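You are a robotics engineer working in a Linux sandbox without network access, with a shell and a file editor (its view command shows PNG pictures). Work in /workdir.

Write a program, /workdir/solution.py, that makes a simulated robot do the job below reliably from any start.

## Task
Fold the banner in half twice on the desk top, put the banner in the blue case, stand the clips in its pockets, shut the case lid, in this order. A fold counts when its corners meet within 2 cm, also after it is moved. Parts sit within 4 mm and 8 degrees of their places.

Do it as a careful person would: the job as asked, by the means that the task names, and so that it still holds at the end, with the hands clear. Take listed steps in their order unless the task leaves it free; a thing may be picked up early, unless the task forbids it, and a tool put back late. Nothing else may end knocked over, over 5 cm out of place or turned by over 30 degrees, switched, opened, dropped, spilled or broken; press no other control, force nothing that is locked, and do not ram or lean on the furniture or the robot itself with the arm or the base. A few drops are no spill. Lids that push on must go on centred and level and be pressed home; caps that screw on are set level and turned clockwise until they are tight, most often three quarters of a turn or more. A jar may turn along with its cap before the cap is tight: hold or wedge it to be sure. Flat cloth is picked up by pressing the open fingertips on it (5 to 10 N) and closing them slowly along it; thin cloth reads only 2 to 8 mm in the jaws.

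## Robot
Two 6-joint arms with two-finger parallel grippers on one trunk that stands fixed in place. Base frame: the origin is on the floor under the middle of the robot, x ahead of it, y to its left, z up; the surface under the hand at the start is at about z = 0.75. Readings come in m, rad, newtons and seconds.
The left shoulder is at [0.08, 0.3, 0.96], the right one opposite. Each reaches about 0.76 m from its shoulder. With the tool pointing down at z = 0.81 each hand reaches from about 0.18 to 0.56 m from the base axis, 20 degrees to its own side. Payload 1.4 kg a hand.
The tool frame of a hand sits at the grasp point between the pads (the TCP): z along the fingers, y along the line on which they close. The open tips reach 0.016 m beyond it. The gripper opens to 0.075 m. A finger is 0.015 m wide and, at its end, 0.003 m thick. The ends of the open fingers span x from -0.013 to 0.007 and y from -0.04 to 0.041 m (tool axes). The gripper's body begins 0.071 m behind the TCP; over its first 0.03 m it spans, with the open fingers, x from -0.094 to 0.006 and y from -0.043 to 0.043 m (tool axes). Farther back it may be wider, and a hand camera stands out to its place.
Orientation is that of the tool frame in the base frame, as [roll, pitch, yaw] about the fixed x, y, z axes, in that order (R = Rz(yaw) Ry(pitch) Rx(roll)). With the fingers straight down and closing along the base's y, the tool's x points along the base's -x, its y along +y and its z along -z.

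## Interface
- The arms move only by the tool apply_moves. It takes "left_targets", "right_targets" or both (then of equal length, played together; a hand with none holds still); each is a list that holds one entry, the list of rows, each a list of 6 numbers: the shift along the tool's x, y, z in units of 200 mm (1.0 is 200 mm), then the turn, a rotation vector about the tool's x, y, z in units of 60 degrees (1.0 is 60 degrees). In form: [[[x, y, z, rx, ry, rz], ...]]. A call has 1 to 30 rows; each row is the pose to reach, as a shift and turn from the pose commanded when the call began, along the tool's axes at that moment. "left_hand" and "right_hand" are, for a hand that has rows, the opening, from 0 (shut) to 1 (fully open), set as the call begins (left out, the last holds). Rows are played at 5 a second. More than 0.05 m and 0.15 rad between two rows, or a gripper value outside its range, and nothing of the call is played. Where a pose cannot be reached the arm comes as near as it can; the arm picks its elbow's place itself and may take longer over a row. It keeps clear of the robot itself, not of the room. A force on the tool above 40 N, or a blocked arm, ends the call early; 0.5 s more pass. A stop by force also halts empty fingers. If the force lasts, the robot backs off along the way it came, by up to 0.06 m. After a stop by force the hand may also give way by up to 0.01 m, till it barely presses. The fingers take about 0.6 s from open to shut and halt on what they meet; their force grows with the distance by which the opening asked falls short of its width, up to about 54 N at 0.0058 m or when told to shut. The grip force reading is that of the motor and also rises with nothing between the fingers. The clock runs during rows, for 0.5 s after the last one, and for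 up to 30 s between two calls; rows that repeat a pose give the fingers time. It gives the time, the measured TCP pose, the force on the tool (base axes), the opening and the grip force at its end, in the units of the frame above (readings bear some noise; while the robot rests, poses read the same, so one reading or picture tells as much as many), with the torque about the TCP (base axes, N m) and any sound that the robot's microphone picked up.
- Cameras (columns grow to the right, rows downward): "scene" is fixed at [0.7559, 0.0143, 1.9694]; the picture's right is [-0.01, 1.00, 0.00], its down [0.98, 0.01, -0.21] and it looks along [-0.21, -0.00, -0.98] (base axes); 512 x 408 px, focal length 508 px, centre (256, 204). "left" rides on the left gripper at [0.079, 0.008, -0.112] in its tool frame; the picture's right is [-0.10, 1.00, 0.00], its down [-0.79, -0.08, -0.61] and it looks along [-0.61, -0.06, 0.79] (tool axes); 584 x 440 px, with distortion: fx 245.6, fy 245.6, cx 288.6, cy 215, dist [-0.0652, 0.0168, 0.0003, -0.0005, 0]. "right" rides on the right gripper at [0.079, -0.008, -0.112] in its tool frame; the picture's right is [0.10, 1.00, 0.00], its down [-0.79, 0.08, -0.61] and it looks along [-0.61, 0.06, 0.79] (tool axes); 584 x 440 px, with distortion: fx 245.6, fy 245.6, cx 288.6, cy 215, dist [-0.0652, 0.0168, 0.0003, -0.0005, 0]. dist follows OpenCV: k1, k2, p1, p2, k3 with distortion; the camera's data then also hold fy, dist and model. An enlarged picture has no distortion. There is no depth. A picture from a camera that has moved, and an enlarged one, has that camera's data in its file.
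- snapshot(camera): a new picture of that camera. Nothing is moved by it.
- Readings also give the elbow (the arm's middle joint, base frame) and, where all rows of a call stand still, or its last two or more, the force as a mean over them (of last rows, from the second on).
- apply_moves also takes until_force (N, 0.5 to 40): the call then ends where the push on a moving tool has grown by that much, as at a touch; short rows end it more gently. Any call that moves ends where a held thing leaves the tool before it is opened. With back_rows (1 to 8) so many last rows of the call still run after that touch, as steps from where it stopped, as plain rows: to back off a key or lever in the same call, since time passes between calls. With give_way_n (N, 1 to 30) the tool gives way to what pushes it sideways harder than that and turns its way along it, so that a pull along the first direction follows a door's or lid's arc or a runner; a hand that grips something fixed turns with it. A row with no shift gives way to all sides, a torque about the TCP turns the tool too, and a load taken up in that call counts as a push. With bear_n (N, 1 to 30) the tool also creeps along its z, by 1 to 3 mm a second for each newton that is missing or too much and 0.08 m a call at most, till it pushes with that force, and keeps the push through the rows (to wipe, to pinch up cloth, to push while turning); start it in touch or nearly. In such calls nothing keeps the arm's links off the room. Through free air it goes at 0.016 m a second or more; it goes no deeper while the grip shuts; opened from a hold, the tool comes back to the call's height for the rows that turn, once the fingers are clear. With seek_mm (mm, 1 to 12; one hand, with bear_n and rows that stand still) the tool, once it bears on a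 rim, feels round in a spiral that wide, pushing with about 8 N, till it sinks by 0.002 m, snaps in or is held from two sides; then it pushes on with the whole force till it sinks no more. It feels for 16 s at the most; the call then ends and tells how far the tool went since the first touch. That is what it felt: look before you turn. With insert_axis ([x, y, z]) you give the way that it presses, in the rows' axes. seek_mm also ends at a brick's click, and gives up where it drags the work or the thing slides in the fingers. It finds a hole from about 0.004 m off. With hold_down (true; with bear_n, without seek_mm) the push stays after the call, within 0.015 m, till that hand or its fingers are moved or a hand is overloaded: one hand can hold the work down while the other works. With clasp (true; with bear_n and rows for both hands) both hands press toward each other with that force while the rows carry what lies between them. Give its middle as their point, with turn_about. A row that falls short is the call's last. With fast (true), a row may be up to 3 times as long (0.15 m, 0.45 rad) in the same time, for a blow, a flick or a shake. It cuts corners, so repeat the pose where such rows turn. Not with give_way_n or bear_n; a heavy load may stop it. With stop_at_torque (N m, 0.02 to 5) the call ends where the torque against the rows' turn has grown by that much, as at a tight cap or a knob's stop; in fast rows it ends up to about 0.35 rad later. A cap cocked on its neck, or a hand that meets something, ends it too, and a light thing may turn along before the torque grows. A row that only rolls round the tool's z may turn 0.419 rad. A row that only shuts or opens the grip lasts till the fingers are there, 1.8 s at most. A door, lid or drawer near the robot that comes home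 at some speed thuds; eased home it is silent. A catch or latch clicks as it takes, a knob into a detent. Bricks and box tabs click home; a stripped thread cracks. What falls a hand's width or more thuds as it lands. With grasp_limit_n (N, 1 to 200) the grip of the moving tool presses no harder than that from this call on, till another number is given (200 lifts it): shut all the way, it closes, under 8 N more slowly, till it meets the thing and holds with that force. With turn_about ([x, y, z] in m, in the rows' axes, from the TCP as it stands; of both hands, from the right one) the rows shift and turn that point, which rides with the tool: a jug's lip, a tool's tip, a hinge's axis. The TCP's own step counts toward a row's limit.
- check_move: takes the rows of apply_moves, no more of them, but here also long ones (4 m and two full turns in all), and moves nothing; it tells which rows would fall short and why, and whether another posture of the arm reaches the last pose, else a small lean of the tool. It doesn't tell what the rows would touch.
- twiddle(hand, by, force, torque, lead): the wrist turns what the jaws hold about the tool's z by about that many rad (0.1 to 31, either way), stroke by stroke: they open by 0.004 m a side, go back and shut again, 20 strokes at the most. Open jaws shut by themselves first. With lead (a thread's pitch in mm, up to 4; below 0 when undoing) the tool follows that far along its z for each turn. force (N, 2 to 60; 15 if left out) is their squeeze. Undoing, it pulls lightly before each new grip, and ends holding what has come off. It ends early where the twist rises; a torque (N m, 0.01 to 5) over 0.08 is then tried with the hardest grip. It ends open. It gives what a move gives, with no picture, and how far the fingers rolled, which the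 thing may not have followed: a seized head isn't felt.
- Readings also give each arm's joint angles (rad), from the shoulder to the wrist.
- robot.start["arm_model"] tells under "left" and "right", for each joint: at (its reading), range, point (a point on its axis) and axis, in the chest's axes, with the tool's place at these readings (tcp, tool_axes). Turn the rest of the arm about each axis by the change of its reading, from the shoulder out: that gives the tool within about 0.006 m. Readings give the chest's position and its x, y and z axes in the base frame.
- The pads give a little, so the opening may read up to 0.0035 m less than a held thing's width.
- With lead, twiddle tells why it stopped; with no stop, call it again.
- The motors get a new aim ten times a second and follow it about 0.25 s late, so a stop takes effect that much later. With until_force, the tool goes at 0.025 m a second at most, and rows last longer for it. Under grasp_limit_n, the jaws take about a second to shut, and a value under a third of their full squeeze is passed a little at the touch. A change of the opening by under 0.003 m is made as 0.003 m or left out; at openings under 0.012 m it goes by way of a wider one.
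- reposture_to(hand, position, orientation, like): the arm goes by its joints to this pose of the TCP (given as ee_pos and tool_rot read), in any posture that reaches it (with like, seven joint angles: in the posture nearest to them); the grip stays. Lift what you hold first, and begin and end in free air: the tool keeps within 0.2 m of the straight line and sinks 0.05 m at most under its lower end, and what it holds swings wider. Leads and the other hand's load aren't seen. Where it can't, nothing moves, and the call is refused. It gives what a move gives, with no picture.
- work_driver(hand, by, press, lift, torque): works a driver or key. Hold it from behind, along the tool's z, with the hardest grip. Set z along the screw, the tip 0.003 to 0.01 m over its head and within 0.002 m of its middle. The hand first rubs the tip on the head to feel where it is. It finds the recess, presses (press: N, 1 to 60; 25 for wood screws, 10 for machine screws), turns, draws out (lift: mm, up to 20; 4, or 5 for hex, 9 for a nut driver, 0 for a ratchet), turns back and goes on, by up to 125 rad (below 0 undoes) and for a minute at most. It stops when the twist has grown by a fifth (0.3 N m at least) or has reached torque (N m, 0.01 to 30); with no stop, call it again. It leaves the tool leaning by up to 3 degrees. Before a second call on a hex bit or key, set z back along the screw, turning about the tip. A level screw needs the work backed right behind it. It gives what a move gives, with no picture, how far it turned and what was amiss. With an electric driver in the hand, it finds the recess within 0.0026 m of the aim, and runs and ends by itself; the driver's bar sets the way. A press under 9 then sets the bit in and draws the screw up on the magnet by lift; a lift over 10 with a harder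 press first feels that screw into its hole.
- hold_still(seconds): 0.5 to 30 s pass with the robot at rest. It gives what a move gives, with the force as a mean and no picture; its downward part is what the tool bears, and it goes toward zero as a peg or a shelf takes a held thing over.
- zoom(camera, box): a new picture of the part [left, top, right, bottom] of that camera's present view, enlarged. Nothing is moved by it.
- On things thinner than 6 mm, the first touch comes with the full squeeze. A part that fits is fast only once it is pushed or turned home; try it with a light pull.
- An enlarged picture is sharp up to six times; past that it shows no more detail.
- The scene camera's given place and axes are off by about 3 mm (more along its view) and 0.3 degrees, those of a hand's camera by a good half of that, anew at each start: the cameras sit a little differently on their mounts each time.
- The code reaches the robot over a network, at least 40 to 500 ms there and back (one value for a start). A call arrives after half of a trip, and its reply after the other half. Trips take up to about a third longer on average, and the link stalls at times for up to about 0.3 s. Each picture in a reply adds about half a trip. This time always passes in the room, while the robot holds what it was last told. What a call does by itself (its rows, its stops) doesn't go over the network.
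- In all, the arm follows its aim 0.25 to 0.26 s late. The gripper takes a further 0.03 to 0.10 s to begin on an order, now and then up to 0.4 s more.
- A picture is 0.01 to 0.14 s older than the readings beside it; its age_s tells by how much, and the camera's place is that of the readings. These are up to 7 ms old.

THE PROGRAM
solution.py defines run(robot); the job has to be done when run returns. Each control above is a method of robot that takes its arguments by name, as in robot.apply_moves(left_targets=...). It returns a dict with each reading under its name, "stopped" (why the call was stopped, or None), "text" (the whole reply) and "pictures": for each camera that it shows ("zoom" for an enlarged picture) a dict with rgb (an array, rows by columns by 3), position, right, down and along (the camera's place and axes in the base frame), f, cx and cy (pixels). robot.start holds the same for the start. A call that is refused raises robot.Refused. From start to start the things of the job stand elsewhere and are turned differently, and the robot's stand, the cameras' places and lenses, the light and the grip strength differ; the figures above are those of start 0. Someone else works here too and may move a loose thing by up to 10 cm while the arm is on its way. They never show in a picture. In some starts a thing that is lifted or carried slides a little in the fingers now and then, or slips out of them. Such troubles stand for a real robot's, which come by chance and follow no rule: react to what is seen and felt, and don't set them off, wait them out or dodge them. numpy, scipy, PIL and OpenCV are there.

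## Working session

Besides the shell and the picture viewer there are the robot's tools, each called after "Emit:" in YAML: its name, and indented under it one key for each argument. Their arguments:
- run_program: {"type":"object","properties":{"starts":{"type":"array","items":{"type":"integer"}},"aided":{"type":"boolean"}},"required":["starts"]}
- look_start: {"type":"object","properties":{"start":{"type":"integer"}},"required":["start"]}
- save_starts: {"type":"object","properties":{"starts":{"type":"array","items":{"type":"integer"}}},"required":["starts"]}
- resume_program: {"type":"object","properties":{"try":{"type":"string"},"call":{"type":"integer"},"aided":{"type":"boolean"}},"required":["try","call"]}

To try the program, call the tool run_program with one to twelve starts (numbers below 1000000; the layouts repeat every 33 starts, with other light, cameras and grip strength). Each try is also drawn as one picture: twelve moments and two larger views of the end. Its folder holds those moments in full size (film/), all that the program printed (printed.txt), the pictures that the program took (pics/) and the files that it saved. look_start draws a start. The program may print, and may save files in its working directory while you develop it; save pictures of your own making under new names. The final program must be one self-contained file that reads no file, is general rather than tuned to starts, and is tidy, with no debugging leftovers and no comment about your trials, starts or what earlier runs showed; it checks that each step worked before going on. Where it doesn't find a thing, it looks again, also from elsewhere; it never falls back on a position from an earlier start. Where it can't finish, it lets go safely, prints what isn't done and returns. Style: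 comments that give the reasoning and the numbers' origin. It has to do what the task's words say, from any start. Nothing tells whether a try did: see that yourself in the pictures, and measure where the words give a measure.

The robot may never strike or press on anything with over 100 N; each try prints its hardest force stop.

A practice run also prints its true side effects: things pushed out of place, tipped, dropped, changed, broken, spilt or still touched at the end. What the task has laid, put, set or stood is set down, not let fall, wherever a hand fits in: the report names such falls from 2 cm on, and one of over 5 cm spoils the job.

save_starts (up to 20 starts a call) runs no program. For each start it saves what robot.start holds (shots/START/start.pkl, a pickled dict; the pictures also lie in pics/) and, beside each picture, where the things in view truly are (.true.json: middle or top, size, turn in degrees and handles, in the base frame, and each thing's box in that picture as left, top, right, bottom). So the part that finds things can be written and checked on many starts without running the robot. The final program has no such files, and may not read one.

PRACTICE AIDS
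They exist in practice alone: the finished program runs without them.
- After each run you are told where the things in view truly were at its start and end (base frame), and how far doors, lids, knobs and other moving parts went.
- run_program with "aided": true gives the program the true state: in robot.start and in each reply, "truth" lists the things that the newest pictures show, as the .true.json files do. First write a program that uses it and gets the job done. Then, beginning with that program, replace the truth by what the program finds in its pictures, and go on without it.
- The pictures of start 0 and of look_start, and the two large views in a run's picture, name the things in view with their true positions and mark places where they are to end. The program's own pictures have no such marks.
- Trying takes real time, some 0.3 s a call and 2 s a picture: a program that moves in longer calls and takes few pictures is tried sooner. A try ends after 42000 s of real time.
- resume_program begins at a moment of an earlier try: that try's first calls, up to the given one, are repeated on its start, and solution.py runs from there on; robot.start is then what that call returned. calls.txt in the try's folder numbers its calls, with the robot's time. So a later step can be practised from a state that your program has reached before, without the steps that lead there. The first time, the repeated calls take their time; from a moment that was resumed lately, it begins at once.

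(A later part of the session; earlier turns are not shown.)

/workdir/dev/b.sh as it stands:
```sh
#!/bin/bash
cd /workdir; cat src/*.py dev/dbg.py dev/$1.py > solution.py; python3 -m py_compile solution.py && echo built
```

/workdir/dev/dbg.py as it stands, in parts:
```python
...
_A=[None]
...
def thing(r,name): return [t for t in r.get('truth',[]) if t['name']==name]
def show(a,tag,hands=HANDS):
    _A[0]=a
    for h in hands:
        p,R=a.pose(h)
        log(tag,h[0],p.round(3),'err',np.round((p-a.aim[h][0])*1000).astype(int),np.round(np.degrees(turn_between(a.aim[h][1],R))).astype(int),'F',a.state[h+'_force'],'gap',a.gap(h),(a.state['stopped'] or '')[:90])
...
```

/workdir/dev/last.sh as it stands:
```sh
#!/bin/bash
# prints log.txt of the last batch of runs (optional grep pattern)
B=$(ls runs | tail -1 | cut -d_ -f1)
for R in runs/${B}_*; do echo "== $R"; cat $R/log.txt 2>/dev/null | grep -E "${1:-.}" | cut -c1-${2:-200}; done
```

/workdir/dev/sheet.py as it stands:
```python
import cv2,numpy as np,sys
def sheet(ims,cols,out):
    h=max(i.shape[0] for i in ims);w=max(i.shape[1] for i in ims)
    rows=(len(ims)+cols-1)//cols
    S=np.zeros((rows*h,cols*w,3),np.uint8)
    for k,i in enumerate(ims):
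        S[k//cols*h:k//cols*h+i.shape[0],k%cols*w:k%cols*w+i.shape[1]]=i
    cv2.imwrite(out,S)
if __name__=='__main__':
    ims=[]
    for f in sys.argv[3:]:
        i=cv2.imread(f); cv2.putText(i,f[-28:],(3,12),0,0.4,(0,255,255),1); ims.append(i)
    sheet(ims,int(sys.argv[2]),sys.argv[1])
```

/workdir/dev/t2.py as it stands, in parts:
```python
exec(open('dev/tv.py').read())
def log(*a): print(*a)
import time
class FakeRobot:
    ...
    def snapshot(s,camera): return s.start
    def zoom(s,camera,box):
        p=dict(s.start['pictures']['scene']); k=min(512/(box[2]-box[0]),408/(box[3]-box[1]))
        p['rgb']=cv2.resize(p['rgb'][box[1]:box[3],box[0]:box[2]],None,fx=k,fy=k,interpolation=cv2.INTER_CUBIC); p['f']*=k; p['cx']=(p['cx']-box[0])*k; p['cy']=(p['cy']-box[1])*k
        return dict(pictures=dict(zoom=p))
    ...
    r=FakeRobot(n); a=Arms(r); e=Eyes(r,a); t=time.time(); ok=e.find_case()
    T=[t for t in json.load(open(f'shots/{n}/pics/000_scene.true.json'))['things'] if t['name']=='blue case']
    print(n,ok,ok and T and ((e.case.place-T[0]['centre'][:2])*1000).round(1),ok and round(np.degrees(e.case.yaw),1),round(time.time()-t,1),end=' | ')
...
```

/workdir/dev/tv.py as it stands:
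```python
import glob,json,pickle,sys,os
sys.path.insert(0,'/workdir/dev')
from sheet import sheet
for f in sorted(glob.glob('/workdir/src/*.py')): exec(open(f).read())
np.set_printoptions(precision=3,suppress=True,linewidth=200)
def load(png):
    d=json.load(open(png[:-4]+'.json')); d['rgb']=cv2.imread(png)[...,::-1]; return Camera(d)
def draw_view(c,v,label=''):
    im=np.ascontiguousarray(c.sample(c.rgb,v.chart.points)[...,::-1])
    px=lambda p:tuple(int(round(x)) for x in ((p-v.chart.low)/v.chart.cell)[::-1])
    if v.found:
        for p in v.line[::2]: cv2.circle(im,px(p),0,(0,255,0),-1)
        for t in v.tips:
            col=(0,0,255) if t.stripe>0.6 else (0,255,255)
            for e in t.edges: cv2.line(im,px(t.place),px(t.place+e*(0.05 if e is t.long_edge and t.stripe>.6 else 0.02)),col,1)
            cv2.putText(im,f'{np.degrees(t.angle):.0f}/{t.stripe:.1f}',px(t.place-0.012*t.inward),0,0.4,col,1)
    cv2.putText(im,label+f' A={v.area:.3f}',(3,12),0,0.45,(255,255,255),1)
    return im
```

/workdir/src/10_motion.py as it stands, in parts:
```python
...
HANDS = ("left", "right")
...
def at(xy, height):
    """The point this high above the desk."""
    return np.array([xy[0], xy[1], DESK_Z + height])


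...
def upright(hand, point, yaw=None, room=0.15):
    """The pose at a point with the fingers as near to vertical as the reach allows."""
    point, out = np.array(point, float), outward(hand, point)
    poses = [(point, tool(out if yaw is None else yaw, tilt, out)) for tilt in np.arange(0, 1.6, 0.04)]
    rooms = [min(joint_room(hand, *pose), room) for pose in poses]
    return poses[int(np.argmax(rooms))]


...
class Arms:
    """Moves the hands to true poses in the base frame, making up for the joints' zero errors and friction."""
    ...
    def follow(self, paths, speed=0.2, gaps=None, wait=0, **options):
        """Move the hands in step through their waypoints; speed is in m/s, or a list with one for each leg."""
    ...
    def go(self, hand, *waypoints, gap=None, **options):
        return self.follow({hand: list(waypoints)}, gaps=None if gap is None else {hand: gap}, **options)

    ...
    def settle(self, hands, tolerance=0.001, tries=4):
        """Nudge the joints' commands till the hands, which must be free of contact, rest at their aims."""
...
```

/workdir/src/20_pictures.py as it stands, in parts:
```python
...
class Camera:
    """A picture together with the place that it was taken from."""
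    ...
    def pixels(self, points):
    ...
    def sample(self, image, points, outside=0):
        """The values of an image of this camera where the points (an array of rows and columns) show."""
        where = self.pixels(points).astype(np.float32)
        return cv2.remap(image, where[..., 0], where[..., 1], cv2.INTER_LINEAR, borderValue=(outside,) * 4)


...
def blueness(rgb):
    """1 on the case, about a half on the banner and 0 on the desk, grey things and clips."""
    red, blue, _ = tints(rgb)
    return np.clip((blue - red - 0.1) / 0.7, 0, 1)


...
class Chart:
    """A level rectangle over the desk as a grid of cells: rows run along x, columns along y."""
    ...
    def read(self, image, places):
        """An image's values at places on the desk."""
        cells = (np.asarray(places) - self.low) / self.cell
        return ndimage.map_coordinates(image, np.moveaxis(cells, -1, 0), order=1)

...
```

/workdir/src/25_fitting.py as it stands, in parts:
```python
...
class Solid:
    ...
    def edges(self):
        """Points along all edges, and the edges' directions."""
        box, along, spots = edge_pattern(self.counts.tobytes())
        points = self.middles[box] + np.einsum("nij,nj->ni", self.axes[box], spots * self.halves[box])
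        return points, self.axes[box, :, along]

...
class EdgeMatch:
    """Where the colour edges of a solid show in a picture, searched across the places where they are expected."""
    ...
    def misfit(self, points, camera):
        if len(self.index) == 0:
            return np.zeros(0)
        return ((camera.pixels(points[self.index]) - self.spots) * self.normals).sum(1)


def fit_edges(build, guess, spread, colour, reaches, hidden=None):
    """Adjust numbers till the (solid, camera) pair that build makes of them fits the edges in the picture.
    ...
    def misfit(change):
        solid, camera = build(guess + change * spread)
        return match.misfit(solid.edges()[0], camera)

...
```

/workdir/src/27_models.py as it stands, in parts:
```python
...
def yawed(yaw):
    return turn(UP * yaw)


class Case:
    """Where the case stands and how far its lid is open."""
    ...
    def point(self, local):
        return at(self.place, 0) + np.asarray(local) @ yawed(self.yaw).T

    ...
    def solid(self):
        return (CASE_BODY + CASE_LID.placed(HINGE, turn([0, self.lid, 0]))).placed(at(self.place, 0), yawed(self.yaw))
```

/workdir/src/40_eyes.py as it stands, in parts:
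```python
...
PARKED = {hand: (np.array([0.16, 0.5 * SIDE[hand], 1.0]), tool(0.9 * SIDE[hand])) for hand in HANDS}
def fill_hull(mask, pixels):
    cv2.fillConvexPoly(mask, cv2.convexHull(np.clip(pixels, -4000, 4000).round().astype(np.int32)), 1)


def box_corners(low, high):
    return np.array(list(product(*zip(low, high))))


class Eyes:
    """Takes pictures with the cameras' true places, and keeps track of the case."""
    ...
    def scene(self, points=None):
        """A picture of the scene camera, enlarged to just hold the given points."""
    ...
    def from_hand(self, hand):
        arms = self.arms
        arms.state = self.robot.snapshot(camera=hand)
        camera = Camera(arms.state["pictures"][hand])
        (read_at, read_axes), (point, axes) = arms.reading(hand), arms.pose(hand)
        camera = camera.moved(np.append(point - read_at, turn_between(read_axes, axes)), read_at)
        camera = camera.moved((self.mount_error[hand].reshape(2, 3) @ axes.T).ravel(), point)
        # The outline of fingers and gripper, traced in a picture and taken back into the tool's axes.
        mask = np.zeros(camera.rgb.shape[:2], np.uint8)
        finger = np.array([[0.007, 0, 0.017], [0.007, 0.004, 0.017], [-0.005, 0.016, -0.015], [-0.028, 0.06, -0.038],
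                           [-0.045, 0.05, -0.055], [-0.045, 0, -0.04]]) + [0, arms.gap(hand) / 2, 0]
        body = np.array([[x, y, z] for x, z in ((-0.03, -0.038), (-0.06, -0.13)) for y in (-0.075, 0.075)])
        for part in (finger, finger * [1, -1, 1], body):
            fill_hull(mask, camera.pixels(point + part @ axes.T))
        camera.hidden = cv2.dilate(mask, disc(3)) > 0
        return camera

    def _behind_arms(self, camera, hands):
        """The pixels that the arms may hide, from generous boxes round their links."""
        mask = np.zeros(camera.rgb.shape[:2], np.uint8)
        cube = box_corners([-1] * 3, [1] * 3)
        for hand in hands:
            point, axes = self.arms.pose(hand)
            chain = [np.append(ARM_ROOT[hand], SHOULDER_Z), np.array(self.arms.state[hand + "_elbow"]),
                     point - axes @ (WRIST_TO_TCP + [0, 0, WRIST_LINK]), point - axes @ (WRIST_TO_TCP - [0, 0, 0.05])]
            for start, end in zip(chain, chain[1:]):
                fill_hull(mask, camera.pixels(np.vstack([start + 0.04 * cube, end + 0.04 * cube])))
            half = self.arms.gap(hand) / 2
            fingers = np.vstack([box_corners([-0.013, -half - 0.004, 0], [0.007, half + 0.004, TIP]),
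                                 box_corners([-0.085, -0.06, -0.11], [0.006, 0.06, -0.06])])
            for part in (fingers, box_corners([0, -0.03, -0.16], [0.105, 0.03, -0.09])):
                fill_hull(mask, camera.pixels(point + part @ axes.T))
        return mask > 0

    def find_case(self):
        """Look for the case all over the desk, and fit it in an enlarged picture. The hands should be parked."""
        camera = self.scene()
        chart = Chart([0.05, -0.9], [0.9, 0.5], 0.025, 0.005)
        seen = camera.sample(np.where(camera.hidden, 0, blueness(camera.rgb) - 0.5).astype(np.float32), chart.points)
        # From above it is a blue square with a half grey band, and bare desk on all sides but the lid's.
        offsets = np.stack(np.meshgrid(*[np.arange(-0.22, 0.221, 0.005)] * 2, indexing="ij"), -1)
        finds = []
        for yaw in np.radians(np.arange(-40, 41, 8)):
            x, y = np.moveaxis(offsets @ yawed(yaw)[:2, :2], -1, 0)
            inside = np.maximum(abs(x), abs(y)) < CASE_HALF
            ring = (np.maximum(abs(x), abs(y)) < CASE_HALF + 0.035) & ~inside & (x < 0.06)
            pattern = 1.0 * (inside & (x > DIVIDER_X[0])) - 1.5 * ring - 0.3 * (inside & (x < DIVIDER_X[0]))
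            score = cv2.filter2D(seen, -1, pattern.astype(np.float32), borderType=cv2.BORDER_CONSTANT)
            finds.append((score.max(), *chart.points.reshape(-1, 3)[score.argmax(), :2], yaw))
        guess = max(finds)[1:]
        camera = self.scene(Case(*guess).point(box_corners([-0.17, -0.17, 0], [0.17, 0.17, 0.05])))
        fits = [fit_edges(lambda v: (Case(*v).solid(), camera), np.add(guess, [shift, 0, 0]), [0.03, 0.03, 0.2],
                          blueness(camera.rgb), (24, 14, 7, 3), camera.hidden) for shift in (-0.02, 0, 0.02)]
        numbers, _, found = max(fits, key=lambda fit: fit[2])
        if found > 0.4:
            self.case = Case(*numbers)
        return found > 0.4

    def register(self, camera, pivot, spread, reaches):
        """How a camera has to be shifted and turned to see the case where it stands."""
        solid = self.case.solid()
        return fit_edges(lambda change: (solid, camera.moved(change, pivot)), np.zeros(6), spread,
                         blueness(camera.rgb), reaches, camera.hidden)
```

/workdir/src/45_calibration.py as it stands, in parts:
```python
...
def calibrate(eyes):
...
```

View /workdir/v/a.png

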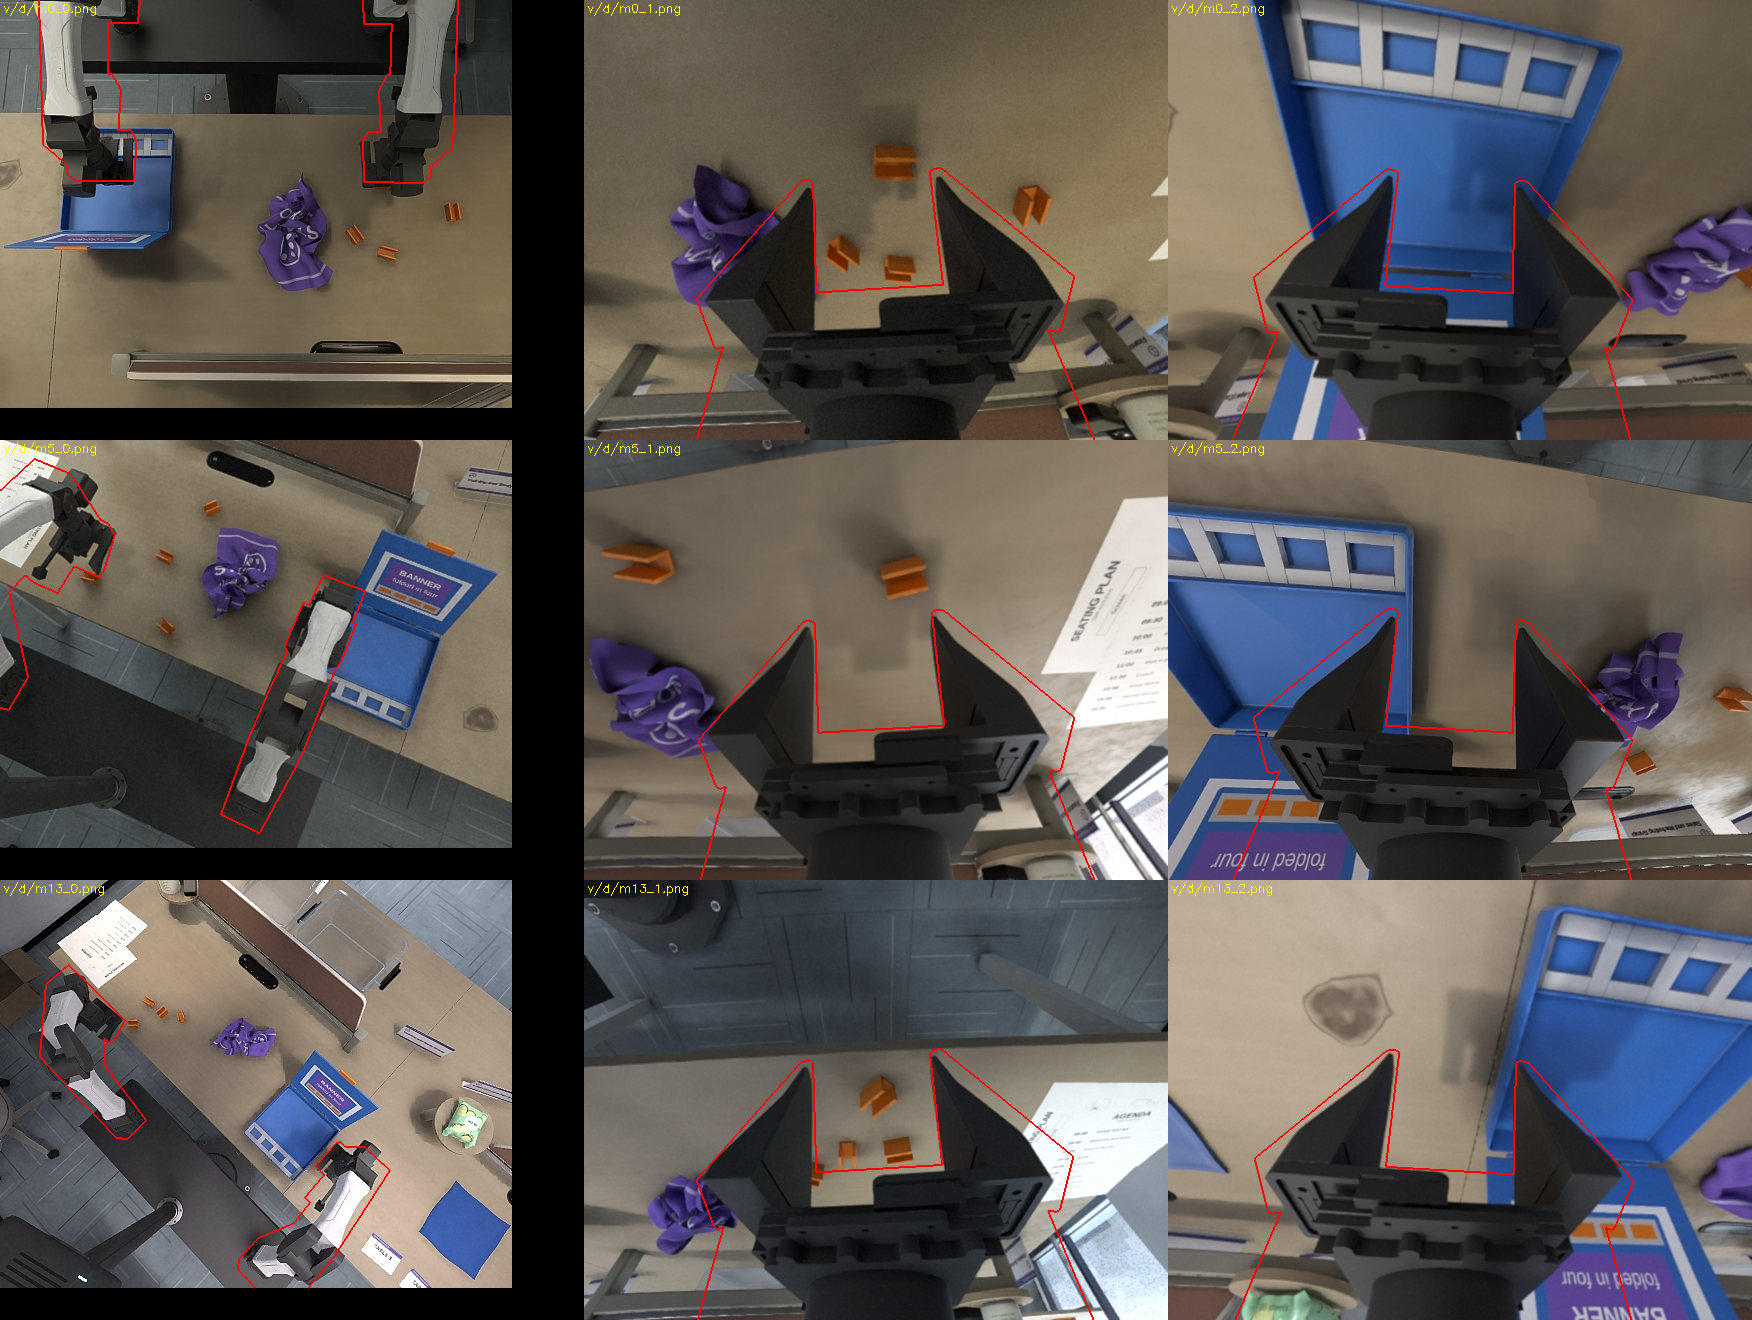

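```bash
cd /workdir && python3 - <<'E'
s=open('src/40_eyes.py').read()
a=s.index('    def find_case(self):'); b=s.index('    def register(')
s=s[:a]+'''    def find_case(self):
        """Look for the case all over the desk, and fit it in an enlarged picture. The hands should be parked."""
        camera = self.scene()
        colour = blueness(camera.rgb)
        chart = Chart([0.1, -0.9], [0.8, 0.5], FRAME_TOP, 0.005)
        seen = camera.sample(np.where(camera.hidden, 0, colour - 0.5).astype(np.float32), chart.points)
        # From above it is a blue square with a grey frame round four pockets, and bare desk before and beside it.
        offsets = np.stack(np.meshgrid(*[np.arange(-0.22, 0.221, 0.005)] * 2, indexing="ij"), -1)
        yaws, scores = np.radians(np.arange(-36, 37, 6)), []
        for yaw in yaws:
            x, y = np.moveaxis(offsets @ yawed(yaw)[:2, :2], -1, 0)
            out = np.maximum(abs(x), abs(y)) - CASE_HALF
            pocket = (abs(x - POCKET_X) < POCKET_HALF[0]) & (np.abs(y[..., None] - POCKET_YS).min(-1) < POCKET_HALF[1])
            pattern = np.select([(out > 0.02) & (out < 0.05) & (x < 0), out > 0, pocket, x < DIVIDER_X[0]], [-1, 0, 2, -2], 1)
            scores.append(cv2.filter2D(seen, -1, pattern.astype(np.float32), borderType=cv2.BORDER_CONSTANT))
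        score, yaw = np.max(scores, 0), yaws[np.argmax(scores, 0)]
        peaks = np.argwhere(score == ndimage.maximum_filter(score, 9))
        peaks = sorted(map(tuple, peaks), key=lambda peak: -score[peak])[:6]
        # Other blue things look much the same at this coarse scale; the edges tell them apart.
        fits = [self._fit_case(camera, [*chart.points[peak][:2], yaw[peak]], (8, 5, 3)) for peak in peaks]
        guess = max(fits, key=lambda fit: fit[2])[0]
        camera = self.scene(Case(*guess).point(box_corners([-0.16, -0.16, 0], [0.2, 0.16, 0.1])))
        numbers, _, found = self._fit_case(camera, guess, (12, 6, 3))
        log('case', numbers.round(4), round(found, 2), [round(f[2], 2) for f in fits])
        if found > 0.5:
            self.case = Case(*numbers)
        return found > 0.5

    @staticmethod
    def _fit_case(camera, guess, reaches):
        return fit_edges(lambda v: (Case(*v).solid(), camera), guess, [0.03, 0.03, 0.2], blueness(camera.rgb), reaches, camera.hidden)

'''+s[b:]
s=s.replace('''            for start, end in zip(chain, chain[1:]):
                fill_hull(mask, camera.pixels(np.vstack([start + 0.04 * cube, end + 0.04 * cube])))''','''            for start, end, girth in zip(chain, chain[1:], (0.04, 0.04, 0.05)):
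                fill_hull(mask, camera.pixels(np.vstack([start + girth * cube, end + girth * cube])))''')
open('src/40_eyes.py','w').write(s)
E
sed -i 's/^def log(\*a): print(\*a)/def log(*a): print(*a[2:],end=" ")/; s/end=. | .)/)/' dev/t2.py; python3 dev/t2.py | sed 's/np.float64//g'
cat > dev/e7.py <<'E'
def run(robot):
    a=Arms(robot); _A[0]=a; e=Eyes(robot,a)
    true=np.array(thing(robot.start,'blue case')[0]['centre'])
    a.follow({k:[(a.aim[k][0]+[0,0,0.04],a.aim[k][1]),PARKED[k]] for k in HANDS},speed=0.4); show(a,'parked')
    e.find_case(); log('case err',((e.case.place-true[:2])*1000).round(1),np.degrees(e.case.yaw).round(2))
    calibrate(e)
    log('case err',((e.case.place-true[:2])*1000).round(1),np.degrees(e.case.yaw).round(2),'scene',(e.scene_error*1000).round(1))
    for h in HANDS: log(h,np.degrees(a.zero_error[h]).round(2),(e.mount_error[h]*1000).round(1))
    # check on the clips
    cl=[np.array(t['centre']) for t in thing(robot.start,'orange banner clip')]
    c=e.scene(at(np.mean(cl,0),0)+box_corners([-.25,-.2,0],[.25,.2,0.03])); D=[('scene',c,None)]
    for p in cl[:3]:
        a.go('left',upright('left',p+[-0.02,0,0.1]),gap=0.075,speed=0.4); show(a,'moved',['left'])
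        a.settle(['left']); show(a,'settled',['left'])
        c=e.from_hand('left'); D.append(('left',c,a.state.get('truth')))
    _pickle.dump([(k,vars(c),t) for k,c,t in D],open('D.pkl','wb'))
E
dev/b.sh e7
```

```text
0.62 [(0.72), (0.1), (0.09), (0.0), (0.0), (0.0)] 0 True [ 3.6 -5.3] 0.1 0.5
0.66 [(0.81), (0.11), (0.0), (0.0), (0.0), (0.09)] 1 True [-2.2  5.3] 0.8 0.4
0.55 [(0.78), (0.15), (0.56), (0.0), (0.0), (0.0)] 2 True [ 3.7 -4. ] 0.2 0.4
0.45 [(0.59), (0.1), (0.0), (0.0), (0.0), (0.0)] 3 False False False 0.3
0.67 [(0.8), (0.0), (0.0), (0.0), (0.02), (0.0)] 4 True [ 3.7 -3.3] -0.0 0.3
0.6 [(0.68), (0.09), (0.08), (0.0), (0.0), (0.0)] 5 True [1.4 3.2] 0.3 0.4
0.64 [(0.84), (0.0), (0.0), (0.08), (0.0), (0.08)] 6 True [ 2.7 -4.6] 0.5 0.3
0.38 [(0.74), (0.19), (0.14), (0.12), (0.1), (0.0)] 7 False False False 0.4
0.04 [(0.12), (0.0), (0.04), (0.0), (0.0), (0.0)] 8 False False False 0.4
0.29 [(0.13), (0.56), (0.13), (0.0), (0.0), (0.04)] 9 False False False 0.4
0.65 [(0.79), (0.02), (0.0), (0.0), (0.0), (0.0)] 10 True [-0.4  5.2] 0.4 0.3
0.6 [(0.73), (0.19), (0.12), (0.12), (0.0), (0.09)] 11 True [5.8 2.1] -0.6 0.4
0.61 [(0.79), (0.13), (0.11), (0.0), (0.0), (0.0)] 12 True [ 0.4 -7.2] 0.3 0.4
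0.57 [(0.68), (0.07), (0.14), (0.0), (0.0), (0.0)] 13 True [-8.1 -0.6] 0.0 0.4
0.7 [(0.67), (0.18), (0.17), (0.0), (0.0), (0.0)] 14 True [-0.4  0.1] 0.0 0.4
0.44 [(0.72), (0.0), (0.01), (0.04), (0.0), (0.0)] 15 False False False 0.4
0.61 [(0.72), (0.0), (0.0), (0.0), (0.0), (0.0)] 16 True [-2.2  2.6] 0.2 0.3
0.21 [(0.58), (0.0), (0.0), (0.04), (0.0), (0.0)] 17 False False False 0.4
0.74 [(0.8), (0.1), (0.21), (0.0), (0.0), (0.02)] 18 True [-0.9 -4.4] 0.1 0.4
0.37 [(0.6), (0.0), (0.0), (0.0), (0.04), (0.18)] 19 False False False 0.3
0.73 [(0.79), (0.14), (0.13), (0.13), (0.04), (0.07)] 20 True [-0.1  4.8] 0.3 0.5
0.24 [(0.11), (0.55), (0.04), (0.0), (0.0), (0.0)] 21 False False False 0.4
0.68 [(0.78), (0.27), (0.07), (0.05), (0.0), (0.0)] 22 True [-1.1  1. ] 0.1 0.4
0.52 [(0.72), (0.15), (0.07), (0.01), (0.0), (0.0)] 23 True [ 0.9 -2.7] -0.1 0.4
0.51 [(0.77), (0.07), (0.05), (0.13), (0.0), (0.0)] 24 True [0.2 4.9] 0.6 0.4
0.1 [(0.15), (0.0), (0.0), (0.0), (0.0), (0.0)] 25 False False False 0.3
0.22 [(0.59), (0.16), (0.09), (0.05), (0.08), (0.0)] 26 False False False 0.5
0.36 [(0.76), (0.1), (0.0), (0.0), (0.0), (0.0)] 27 False False False 0.4
0.78 [(0.86), (0.13), (0.0), (0.0), (0.0), (0.0)] 28 True [ 1.9 -4.8] -0.1 0.3
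0.62 [(0.69), (0.1), (0.0), (0.0), (0.0), (0.0)] 29 True [-3.5 -2.9] 0.4 0.3
0.04 [(0.14), (0.17), (0.14), (0.07), (0.17), (0.05)] 30 False False False 0.5
0.59 [(0.14), (0.14), (0.76), (0.0), (0.05), (0.0)] 31 True [ 6.5 -1.7] 0.4 0.4
0.78 [(0.76), (0.12), (0.13), (0.0), (0.0), (0.0)] 32 True [3.1 1.2] -0.2 0.4
built
```

Emit:
run_program:
  starts: [8,13,17,25,30]
  aided: true

```text
start 8: the program crashed; ended at 4 s after 6 calls; force stops 0; side effects: none; picture: runs/010_start8/film.png
truly, at the start (base frame, m): banner middle [0.443, 0.125, 0.774], its own corners [[0.339, 0.218, 0.768], [0.391, 0.145, 0.75], [0.534, 0.04, 0.751], [0.414, 0.158, 0.793]], 21% lying open; desk top top [0.535, 0.01, 0.75], turned -90.0 degrees; banner case top [0.466, -0.315, 0.754], turned -90.0 degrees; orange banner clip middle [0.317, 0.184, 0.765], turned 7.0 degrees; orange banner clip middle [0.586, 0.309, 0.765], turned -144.0 degrees; orange banner clip middle [0.576, 0.23, 0.765], turned 54.0 degrees; orange banner clip middle [0.39, 0.281, 0.765], turned -67.0 degrees; case lid middle [0.601, -0.315, 0.924], turned to 105.0 degrees (shut 0.0, open 105.0); blue case middle [0.435, -0.315, 0.772], turned -90.0 degrees
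truly, at the end (base frame, m): banner middle [0.443, 0.125, 0.774], its own corners [[0.339, 0.218, 0.768], [0.391, 0.145, 0.75], [0.534, 0.04, 0.751], [0.414, 0.158, 0.793]], 21% lying open; desk top top [0.535, 0.01, 0.75], turned -90.0 degrees; banner case top [0.466, -0.315, 0.754], turned -90.0 degrees; orange banner clip middle [0.317, 0.184, 0.765], turned 7.0 degrees; orange banner clip middle [0.586, 0.309, 0.765], turned -144.0 degrees; orange banner clip middle [0.576, 0.23, 0.765], turned 54.0 degrees; orange banner clip middle [0.39, 0.281, 0.765], turned -67.0 degrees; case lid middle [0.601, -0.315, 0.924], turned to 105.0 degrees (shut 0.0, open 105.0); blue case middle [0.435, -0.315, 0.772], turned -90.0 degrees
truly, parts that move: case lid turns from 0 (shut) to 105 (open) degrees: 105 at the start, 105 to 105 on the way, 105 at the end
Traceback (most recent call last):
  File "solution.py", line 868, in run
    calibrate(e)
    ~~~~~~~~~^^^
  File "solution.py", line 831, in calibrate
    seen += calibration.add_view(hand, seen == 0)
            ~~~~~~~~~~~~~~~~~~~~^^^^^^^^^^^^^^^^^
  File "solution.py", line 805, in add_view
    camera, (point, axes) = eyes.from_hand(hand), arms.pose(hand)
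                            ~~~~~~~~~~~~~~^^^^^^
  File "solution.py", line 675, in from_hand
    (read_at, read_axes), (point, axes) = arms.reading(hand), arms.pose(hand)
                                          ~~~~~~~~~~~~^^^^^^
  File "solution.py", line 191, in reading
    axes = Rotation.from_euler("xyz", self.state[hand + "_tool_rot"]).as_matrix()
                                      ~~~~~~~~~~^^^^^^^^^^^^^^^^^^^^
KeyError: 'right_tool_rot'

start 13: the program crashed; ended at 6 s after 6 calls; force stops 0; side effects: none; picture: runs/010_start13/film.png
truly, at the start (base frame, m): banner middle [0.577, 0.269, 0.772], its own corners [[0.463, 0.358, 0.768], [0.511, 0.295, 0.751], [0.641, 0.271, 0.751], [0.55, 0.27, 0.801]], 23% lying open; desk top top [0.535, 0.21, 0.75], turned -90.0 degrees; banner case top [0.466, -0.115, 0.754], turned -90.0 degrees; orange banner clip middle [0.415, 0.672, 0.765], turned 101.0 degrees; orange banner clip middle [0.465, 0.528, 0.765], turned 62.0 degrees; orange banner clip middle [0.305, 0.642, 0.765], turned 136.0 degrees; orange banner clip middle [0.424, 0.595, 0.765], turned -1.0 degrees; case lid middle [0.601, -0.115, 0.924], turned to 105.0 degrees (shut 0.0, open 105.0); blue case middle [0.435, -0.115, 0.772], turned -90.0 degrees; place card middle [0.35, -0.64, 0.751], turned -85.0 degrees
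truly, at the end (base frame, m): banner middle [0.577, 0.269, 0.772], its own corners [[0.463, 0.358, 0.768], [0.511, 0.295, 0.751], [0.641, 0.271, 0.751], [0.55, 0.27, 0.801]], 23% lying open; desk top top [0.535, 0.21, 0.75], turned -90.0 degrees; banner case top [0.466, -0.115, 0.754], turned -90.0 degrees; orange banner clip middle [0.415, 0.672, 0.765], turned 101.0 degrees; orange banner clip middle [0.465, 0.528, 0.765], turned 62.0 degrees; orange banner clip middle [0.305, 0.642, 0.765], turned 136.0 degrees; orange banner clip middle [0.424, 0.595, 0.765], turned -1.0 degrees; case lid middle [0.601, -0.115, 0.924], turned to 105.0 degrees (shut 0.0, open 105.0); blue case middle [0.435, -0.115, 0.772], turned -90.0 degrees
truly, parts that move: case lid turns from 0 (shut) to 105 (open) degrees: 105 at the start, 105 to 105 on the way, 105 at the end
Traceback (most recent call last):
  File "solution.py", line 868, in run
    calibrate(e)
    ~~~~~~~~~^^^
  File "solution.py", line 831, in calibrate
    seen += calibration.add_view(hand, seen == 0)
            ~~~~~~~~~~~~~~~~~~~~^^^^^^^^^^^^^^^^^
  File "solution.py", line 805, in add_view
    camera, (point, axes) = eyes.from_hand(hand), arms.pose(hand)
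                            ~~~~~~~~~~~~~~^^^^^^
  File "solution.py", line 675, in from_hand
    (read_at, read_axes), (point, axes) = arms.reading(hand), arms.pose(hand)
                                          ~~~~~~~~~~~~^^^^^^
  File "solution.py", line 191, in reading
    axes = Rotation.from_euler("xyz", self.state[hand + "_tool_rot"]).as_matrix()
                                      ~~~~~~~~~~^^^^^^^^^^^^^^^^^^^^
KeyError: 'right_tool_rot'

start 17: the program crashed; ended at 5 s after 6 calls; force stops 0; side effects: none; picture: runs/010_start17/film.png
truly, at the start (base frame, m): banner middle [0.473, -0.062, 0.767], its own corners [[0.359, 0.042, 0.765], [0.396, -0.042, 0.752], [0.55, -0.094, 0.751], [0.605, 0.002, 0.751]], 32% lying open; desk top top [0.535, -0.19, 0.75], turned -90.0 degrees; banner case top [0.466, -0.515, 0.754], turned -90.0 degrees; orange banner clip middle [0.312, 0.105, 0.765], turned 25.0 degrees; orange banner clip middle [0.349, 0.289, 0.765], turned 149.0 degrees; orange banner clip middle [0.544, 0.289, 0.765], turned 135.0 degrees; orange banner clip middle [0.513, 0.181, 0.765], turned 71.0 degrees; case lid middle [0.601, -0.515, 0.924], turned to 105.0 degrees (shut 0.0, open 105.0); blue case middle [0.435, -0.515, 0.772], turned -90.0 degrees; sheet of paper middle [0.42, 0.622, 0.75], its own corners [[0.533, 0.765, 0.75], [0.323, 0.776, 0.75], [0.307, 0.479, 0.75], [0.517, 0.468, 0.75]], 100% lying open; sheet of paper middle [0.505, 0.653, 0.751], its own corners [[0.66, 0.559, 0.75], [0.646, 0.768, 0.75], [0.35, 0.747, 0.751], [0.364, 0.538, 0.751]], 100% lying open; wipes canister middle [0.795, 0.492, 0.963], turned 57.0 degrees
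truly, at the end (base frame, m): banner middle [0.473, -0.062, 0.767], its own corners [[0.359, 0.042, 0.765], [0.396, -0.042, 0.752], [0.55, -0.094, 0.751], [0.605, 0.002, 0.751]], 32% lying open; desk top top [0.535, -0.19, 0.75], turned -90.0 degrees; banner case top [0.466, -0.515, 0.754], turned -90.0 degrees; orange banner clip middle [0.312, 0.105, 0.765], turned 25.0 degrees; orange banner clip middle [0.349, 0.289, 0.765], turned 149.0 degrees; orange banner clip middle [0.544, 0.289, 0.765], turned 135.0 degrees; orange banner clip middle [0.513, 0.181, 0.765], turned 71.0 degrees; case lid middle [0.601, -0.515, 0.924], turned to 105.0 degrees (shut 0.0, open 105.0); blue case middle [0.435, -0.515, 0.772], turned -90.0 degrees; sheet of paper middle [0.42, 0.622, 0.75], its own corners [[0.533, 0.765, 0.75], [0.323, 0.776, 0.75], [0.307, 0.479, 0.75], [0.517, 0.468, 0.75]], 100% lying open; sheet of paper middle [0.505, 0.653, 0.751], its own corners [[0.66, 0.559, 0.75], [0.646, 0.768, 0.75], [0.35, 0.747, 0.751], [0.364, 0.538, 0.751]], 100% lying open
truly, parts that move: case lid turns from 0 (shut) to 105 (open) degrees: 105 at the start, 105 to 105 on the way, 105 at the end
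Traceback (most recent call last):
  File "solution.py", line 868, in run
    calibrate(e)
    ~~~~~~~~~^^^
  File "solution.py", line 831, in calibrate
    seen += calibration.add_view(hand, seen == 0)
            ~~~~~~~~~~~~~~~~~~~~^^^^^^^^^^^^^^^^^
  File "solution.py", line 805, in add_view
    camera, (point, axes) = eyes.from_hand(hand), arms.pose(hand)
                            ~~~~~~~~~~~~~~^^^^^^
  File "solution.py", line 675, in from_hand
    (read_at, read_axes), (point, axes) = arms.reading(hand), arms.pose(hand)
                                          ~~~~~~~~~~~~^^^^^^
  File "solution.py", line 191, in reading
    axes = Rotation.from_euler("xyz", self.state[hand + "_tool_rot"]).as_matrix()
                                      ~~~~~~~~~~^^^^^^^^^^^^^^^^^^^^
KeyError: 'right_tool_rot'

start 25: the program crashed; ended at 5 s after 6 calls; force stops 0; side effects: none; picture: runs/010_start25/film.png
truly, at the start (base frame, m): banner middle [0.464, 0.173, 0.767], its own corners [[0.341, 0.253, 0.765], [0.407, 0.184, 0.752], [0.567, 0.149, 0.751], [0.47, 0.186, 0.788]], 28% lying open; desk top top [0.485, 0.06, 0.75], turned -90.0 degrees; banner case top [0.416, -0.265, 0.754], turned -90.0 degrees; orange banner clip middle [0.309, 0.467, 0.765], turned 144.0 degrees; orange banner clip middle [0.372, 0.279, 0.765], turned -51.0 degrees; orange banner clip middle [0.502, 0.327, 0.765], turned -53.0 degrees; orange banner clip middle [0.52, 0.458, 0.765], turned 37.0 degrees; case lid middle [0.551, -0.265, 0.924], turned to 105.0 degrees (shut 0.0, open 105.0); blue case middle [0.385, -0.265, 0.772], turned -90.0 degrees; sheet of paper middle [0.37, 0.872, 0.75], its own corners [[0.483, 1.015, 0.75], [0.273, 1.026, 0.75],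 [0.257, 0.729, 0.75], [0.467, 0.718, 0.75]], 100% lying open; sheet of paper middle [0.455, 0.903, 0.751], its own corners [[0.61, 0.809, 0.75], [0.596, 1.018, 0.75], [0.3, 0.997, 0.751], [0.314, 0.788, 0.751]], 100% lying open
truly, at the end (base frame, m): banner middle [0.464, 0.173, 0.767], its own corners [[0.341, 0.253, 0.765], [0.407, 0.184, 0.752], [0.567, 0.149, 0.751], [0.47, 0.186, 0.788]], 28% lying open; desk top top [0.485, 0.06, 0.75], turned -90.0 degrees; banner case top [0.416, -0.265, 0.754], turned -90.0 degrees; orange banner clip middle [0.309, 0.467, 0.765], turned 144.0 degrees; orange banner clip middle [0.372, 0.279, 0.765], turned -51.0 degrees; orange banner clip middle [0.502, 0.327, 0.765], turned -53.0 degrees; orange banner clip middle [0.52, 0.458, 0.765], turned 37.0 degrees; case lid middle [0.551, -0.265, 0.924], turned to 105.0 degrees (shut 0.0, open 105.0); blue case middle [0.385, -0.265, 0.772], turned -90.0 degrees
truly, parts that move: case lid turns from 0 (shut) to 105 (open) degrees: 105 at the start, 105 to 105 on the way, 105 at the end
Traceback (most recent call last):
  File "solution.py", line 868, in run
    calibrate(e)
    ~~~~~~~~~^^^
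  File "solution.py", line 831, in calibrate
    seen += calibration.add_view(hand, seen == 0)
            ~~~~~~~~~~~~~~~~~~~~^^^^^^^^^^^^^^^^^
  File "solution.py", line 805, in add_view
    camera, (point, axes) = eyes.from_hand(hand), arms.pose(hand)
                            ~~~~~~~~~~~~~~^^^^^^
  File "solution.py", line 675, in from_hand
    (read_at, read_axes), (point, axes) = arms.reading(hand), arms.pose(hand)
                                          ~~~~~~~~~~~~^^^^^^
  File "solution.py", line 191, in reading
    axes = Rotation.from_euler("xyz", self.state[hand + "_tool_rot"]).as_matrix()
                                      ~~~~~~~~~~^^^^^^^^^^^^^^^^^^^^
KeyError: 'right_tool_rot'

start 30: the program crashed; ended at 5 s after 6 calls; force stops 0; side effects: none; picture: runs/010_start30/film.png
truly, at the start (base frame, m): banner middle [0.505, 0.109, 0.769], its own corners [[0.4, 0.203, 0.773], [0.45, 0.14, 0.752], [0.576, 0.075, 0.751], [0.565, 0.1, 0.764]], 28% lying open; desk top top [0.535, 0.01, 0.75], turned -90.0 degrees; banner case top [0.466, -0.315, 0.754], turned -90.0 degrees; orange banner clip middle [0.544, 0.331, 0.765], turned -73.0 degrees; orange banner clip middle [0.561, 0.44, 0.765], turned 48.0 degrees; orange banner clip middle [0.614, 0.36, 0.765], turned 107.0 degrees; orange banner clip middle [0.297, 0.228, 0.765], turned -171.0 degrees; case lid middle [0.601, -0.315, 0.924], turned to 105.0 degrees (shut 0.0, open 105.0); blue case middle [0.435, -0.315, 0.772], turned -90.0 degrees; sheet of paper middle [0.42, 0.822, 0.75], its own corners [[0.533, 0.965, 0.75], [0.323, 0.976, 0.75], [0.307, 0.679, 0.75], [0.517, 0.668, 0.75]], 100% lying open; sheet of paper middle [0.505, 0.853, 0.751], its own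 corners [[0.66, 0.759, 0.75], [0.646, 0.968, 0.75], [0.35, 0.947, 0.751], [0.364, 0.738, 0.751]], 100% lying open
truly, at the end (base frame, m): banner middle [0.505, 0.109, 0.769], its own corners [[0.4, 0.203, 0.773], [0.45, 0.14, 0.752], [0.576, 0.075, 0.751], [0.565, 0.1, 0.764]], 28% lying open; desk top top [0.535, 0.01, 0.75], turned -90.0 degrees; banner case top [0.466, -0.315, 0.754], turned -90.0 degrees; orange banner clip middle [0.544, 0.331, 0.765], turned -73.0 degrees; orange banner clip middle [0.561, 0.44, 0.765], turned 48.0 degrees; orange banner clip middle [0.614, 0.36, 0.765], turned 107.0 degrees; orange banner clip middle [0.297, 0.228, 0.765], turned -171.0 degrees; case lid middle [0.601, -0.315, 0.924], turned to 105.0 degrees (shut 0.0, open 105.0); blue case middle [0.435, -0.315, 0.772], turned -90.0 degrees
truly, parts that move: case lid turns from 0 (shut) to 105 (open) degrees: 105 at the start, 105 to 105 on the way, 105 at the end
Traceback (most recent call last):
  File "solution.py", line 868, in run
    calibrate(e)
    ~~~~~~~~~^^^
  File "solution.py", line 831, in calibrate
    seen += calibration.add_view(hand, seen == 0)
            ~~~~~~~~~~~~~~~~~~~~^^^^^^^^^^^^^^^^^
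  File "solution.py", line 805, in add_view
    camera, (point, axes) = eyes.from_hand(hand), arms.pose(hand)
                            ~~~~~~~~~~~~~~^^^^^^
  File "solution.py", line 675, in from_hand
    (read_at, read_axes), (point, axes) = arms.reading(hand), arms.pose(hand)
                                          ~~~~~~~~~~~~^^^^^^
  File "solution.py", line 191, in reading
    axes = Rotation.from_euler("xyz", self.state[hand + "_tool_rot"]).as_matrix()
                                      ~~~~~~~~~~^^^^^^^^^^^^^^^^^^^^
KeyError: 'right_tool_rot'
```

```bash
cd /workdir && dev/last.sh . 150 | sed 's/np.float64//g'
```

```text
== runs/010_start13
[1.7|3] parked l [0.159 0.503 1.002] err [-1  3  2] [ 1  0 -3] F [1.9, 1.8, 2.2] gap 0.0751 
[1.7|3] parked r [ 0.16  -0.506  0.999] err [ 0 -6 -1] [-1  0 -1] F [-2.9, 1.9, -1.7] gap 0.0751 
[1.7|7] case [ 4.269e-01 -1.157e-01  3.000e-04] 0.71 [(0.67), (0.33), (0.06), (0.14), (0.0), np.floa
[1.7|7] case err [-8.1 -0.7] 0.02
[1.7|9] cal scene [-8.3  6.7  1.9] [-0.32 -0.4  -0.05] 0.72
== runs/010_start17
[1.9|4] parked l [0.16  0.504 0.998] err [ 0  4 -2] [1 0 1] F [-2.5, -2.3, -2.0] gap 0.075 
[1.9|4] parked r [ 0.161 -0.503  0.998] err [ 1 -3 -2] [-1  0 -1] F [-2.3, 2.3, -1.8] gap 0.075 
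[1.9|7] case [ 0.4403 -0.5128  0.0009] 0.65 [(0.59), (0.07), (0.0), (0.0), (0.0), (0.0)]
[1.9|7] case err [5.3 2.2] 0.05
[1.9|8] cal scene [-14.3  14.3   4.2] [-0.59 -0.64  0.03] 0.7
== runs/010_start25
[1.6|3] parked l [0.159 0.504 1.002] err [-1  4  2] [ 1  0 -1] F [0.5, 3.2, 2.6] gap 0.0749 
[1.6|3] parked r [ 0.16  -0.505  1.   ] err [ 0 -5  0] [-1  0 -1] F [-2.6, 2.0, -1.6] gap 0.0749 
[1.6|6] case [ 0.3847 -0.2609 -0.0024] 0.59 [(0.53), (0.0), (0.0), (0.0), (0.0), (0.0)]
[1.6|6] case err [-0.3  4.1] -0.14
[1.6|8] cal scene [-25.9  25.2  -3.1] [-1.12 -1.16  0.1 ] 0.66
== runs/010_start30
[1.6|3] parked l [0.162 0.503 1.001] err [2 3 1] [ 1  0 -1] F [0.6, 3.1, 1.8] gap 0.075 
[1.6|3] parked r [ 0.162 -0.506  0.997] err [ 2 -6 -3] [-1  0 -1] F [-2.2, 1.6, -1.6] gap 0.075 
[1.6|6] case [ 4.364e-01 -3.140e-01 -2.000e-04] 0.62 [(0.64), (0.22), (0.09), (0.13), (0.09), np.flo
[1.6|6] case err [1.4 1. ] -0.01
[1.6|7] cal scene [-3.9 13.2  2.2] [-0.51 -0.16 -0.07] 0.7
== runs/010_start8
[1.6|3] parked l [0.161 0.502 1.001] err [1 2 1] [1 0 1] F [-1.7, -3.0, -1.9] gap 0.0751 
[1.6|3] parked r [ 0.162 -0.502  1.   ] err [ 2 -2  0] [-1  0 -1] F [-1.9, 2.7, -1.0] gap 0.0751 
[1.6|6] case [ 0.4361 -0.319   0.0022] 0.7 [(0.56), (0.25), (0.0), (0.04), (0.0), (0.0)]
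[1.6|6] case err [ 1.1 -4. ] 0.12
[1.6|7] cal scene [-4.6  9.8 -0.1] [-0.32 -0.16 -0.04] 0.71
```

```bash
cd /workdir && python3 - <<'E'
s=open('src/40_eyes.py').read()
s=s.replace('''        arms.state = self.robot.snapshot(camera=hand)
        camera = Camera(arms.state["pictures"][hand])
''','''        camera = Camera(self.robot.snapshot(camera=hand)["pictures"][hand])
''')
open('src/40_eyes.py','w').write(s)
E
cat >> dev/dbg.py <<'E'
class Spy:
    "keeps the truth of the last picture"
    def __init__(s,r): s.r=r; s.start=r.start; s.last=r.start; s.Refused=r.Refused
    def __getattr__(s,k):
        f=getattr(s.r,k)
        def g(*a,**kw):
            out=f(*a,**kw)
            if out.get('pictures'): s.last=out
            if out.get('stopped'): log('STOP',k,out['stopped'][:160])
            return out
        return g
def run(robot):
    import traceback
    try: main(Spy(robot))
    except Exception: log(traceback.format_exc()[-900:])
E
sed -i 's/^def run(robot):/def main(robot):/; s/a.state.get(.truth.)/robot.last.get("truth")/' dev/e7.py
cat > dev/t3.py <<'E'
exec(open('dev/tv.py').read())
def drawfit(c,s,col,hid=None,z=2,reach=4):
    im=cv2.resize(np.ascontiguousarray(c.rgb[...,::-1]),None,fx=z,fy=z,interpolation=cv2.INTER_CUBIC)
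    m=EdgeMatch(s,c,col,reach,hid); P=s.edges()[0]
    m0=EdgeMatch(s,c,np.zeros_like(col),reach,hid)
    if len(m.index):
      for u,e in zip(c.pixels(P[m.index]),m.misfit(P,c)):
        cv2.circle(im,tuple(int(round(v)) for v in (u+0.5)*z-0.5),1,(0,255,0) if abs(e)<0.7 else (0,0,255),-1)
    return im
if __name__=='__main__':
  fs=[]
  for n in(8,13,25,30):
    f=sorted(glob.glob(f'runs/010_start{n}/pics/*zoom.png'))[-1]; c=load(f)
    T=[t for t in json.load(open(f'shots/{n}/pics/000_scene.true.json'))['things'] if t['name']=='blue case'][0]['centre']
    v,_,fo=fit_edges(lambda v:(Case(*v).solid(),c),[*T[:2],0],[.03,.03,.2],blueness(c.rgb),(12,6,3))
    g=f'v/d/z{n}.png'; cv2.imwrite(g,drawfit(c,Case(*v).solid(),blueness(c.rgb),reach=8)); fs.append(g)
  os.system('python3 dev/sheet.py v/a.png 2 '+' '.join(fs))
E
python3 dev/t3.py
```

```text
(no output)
```

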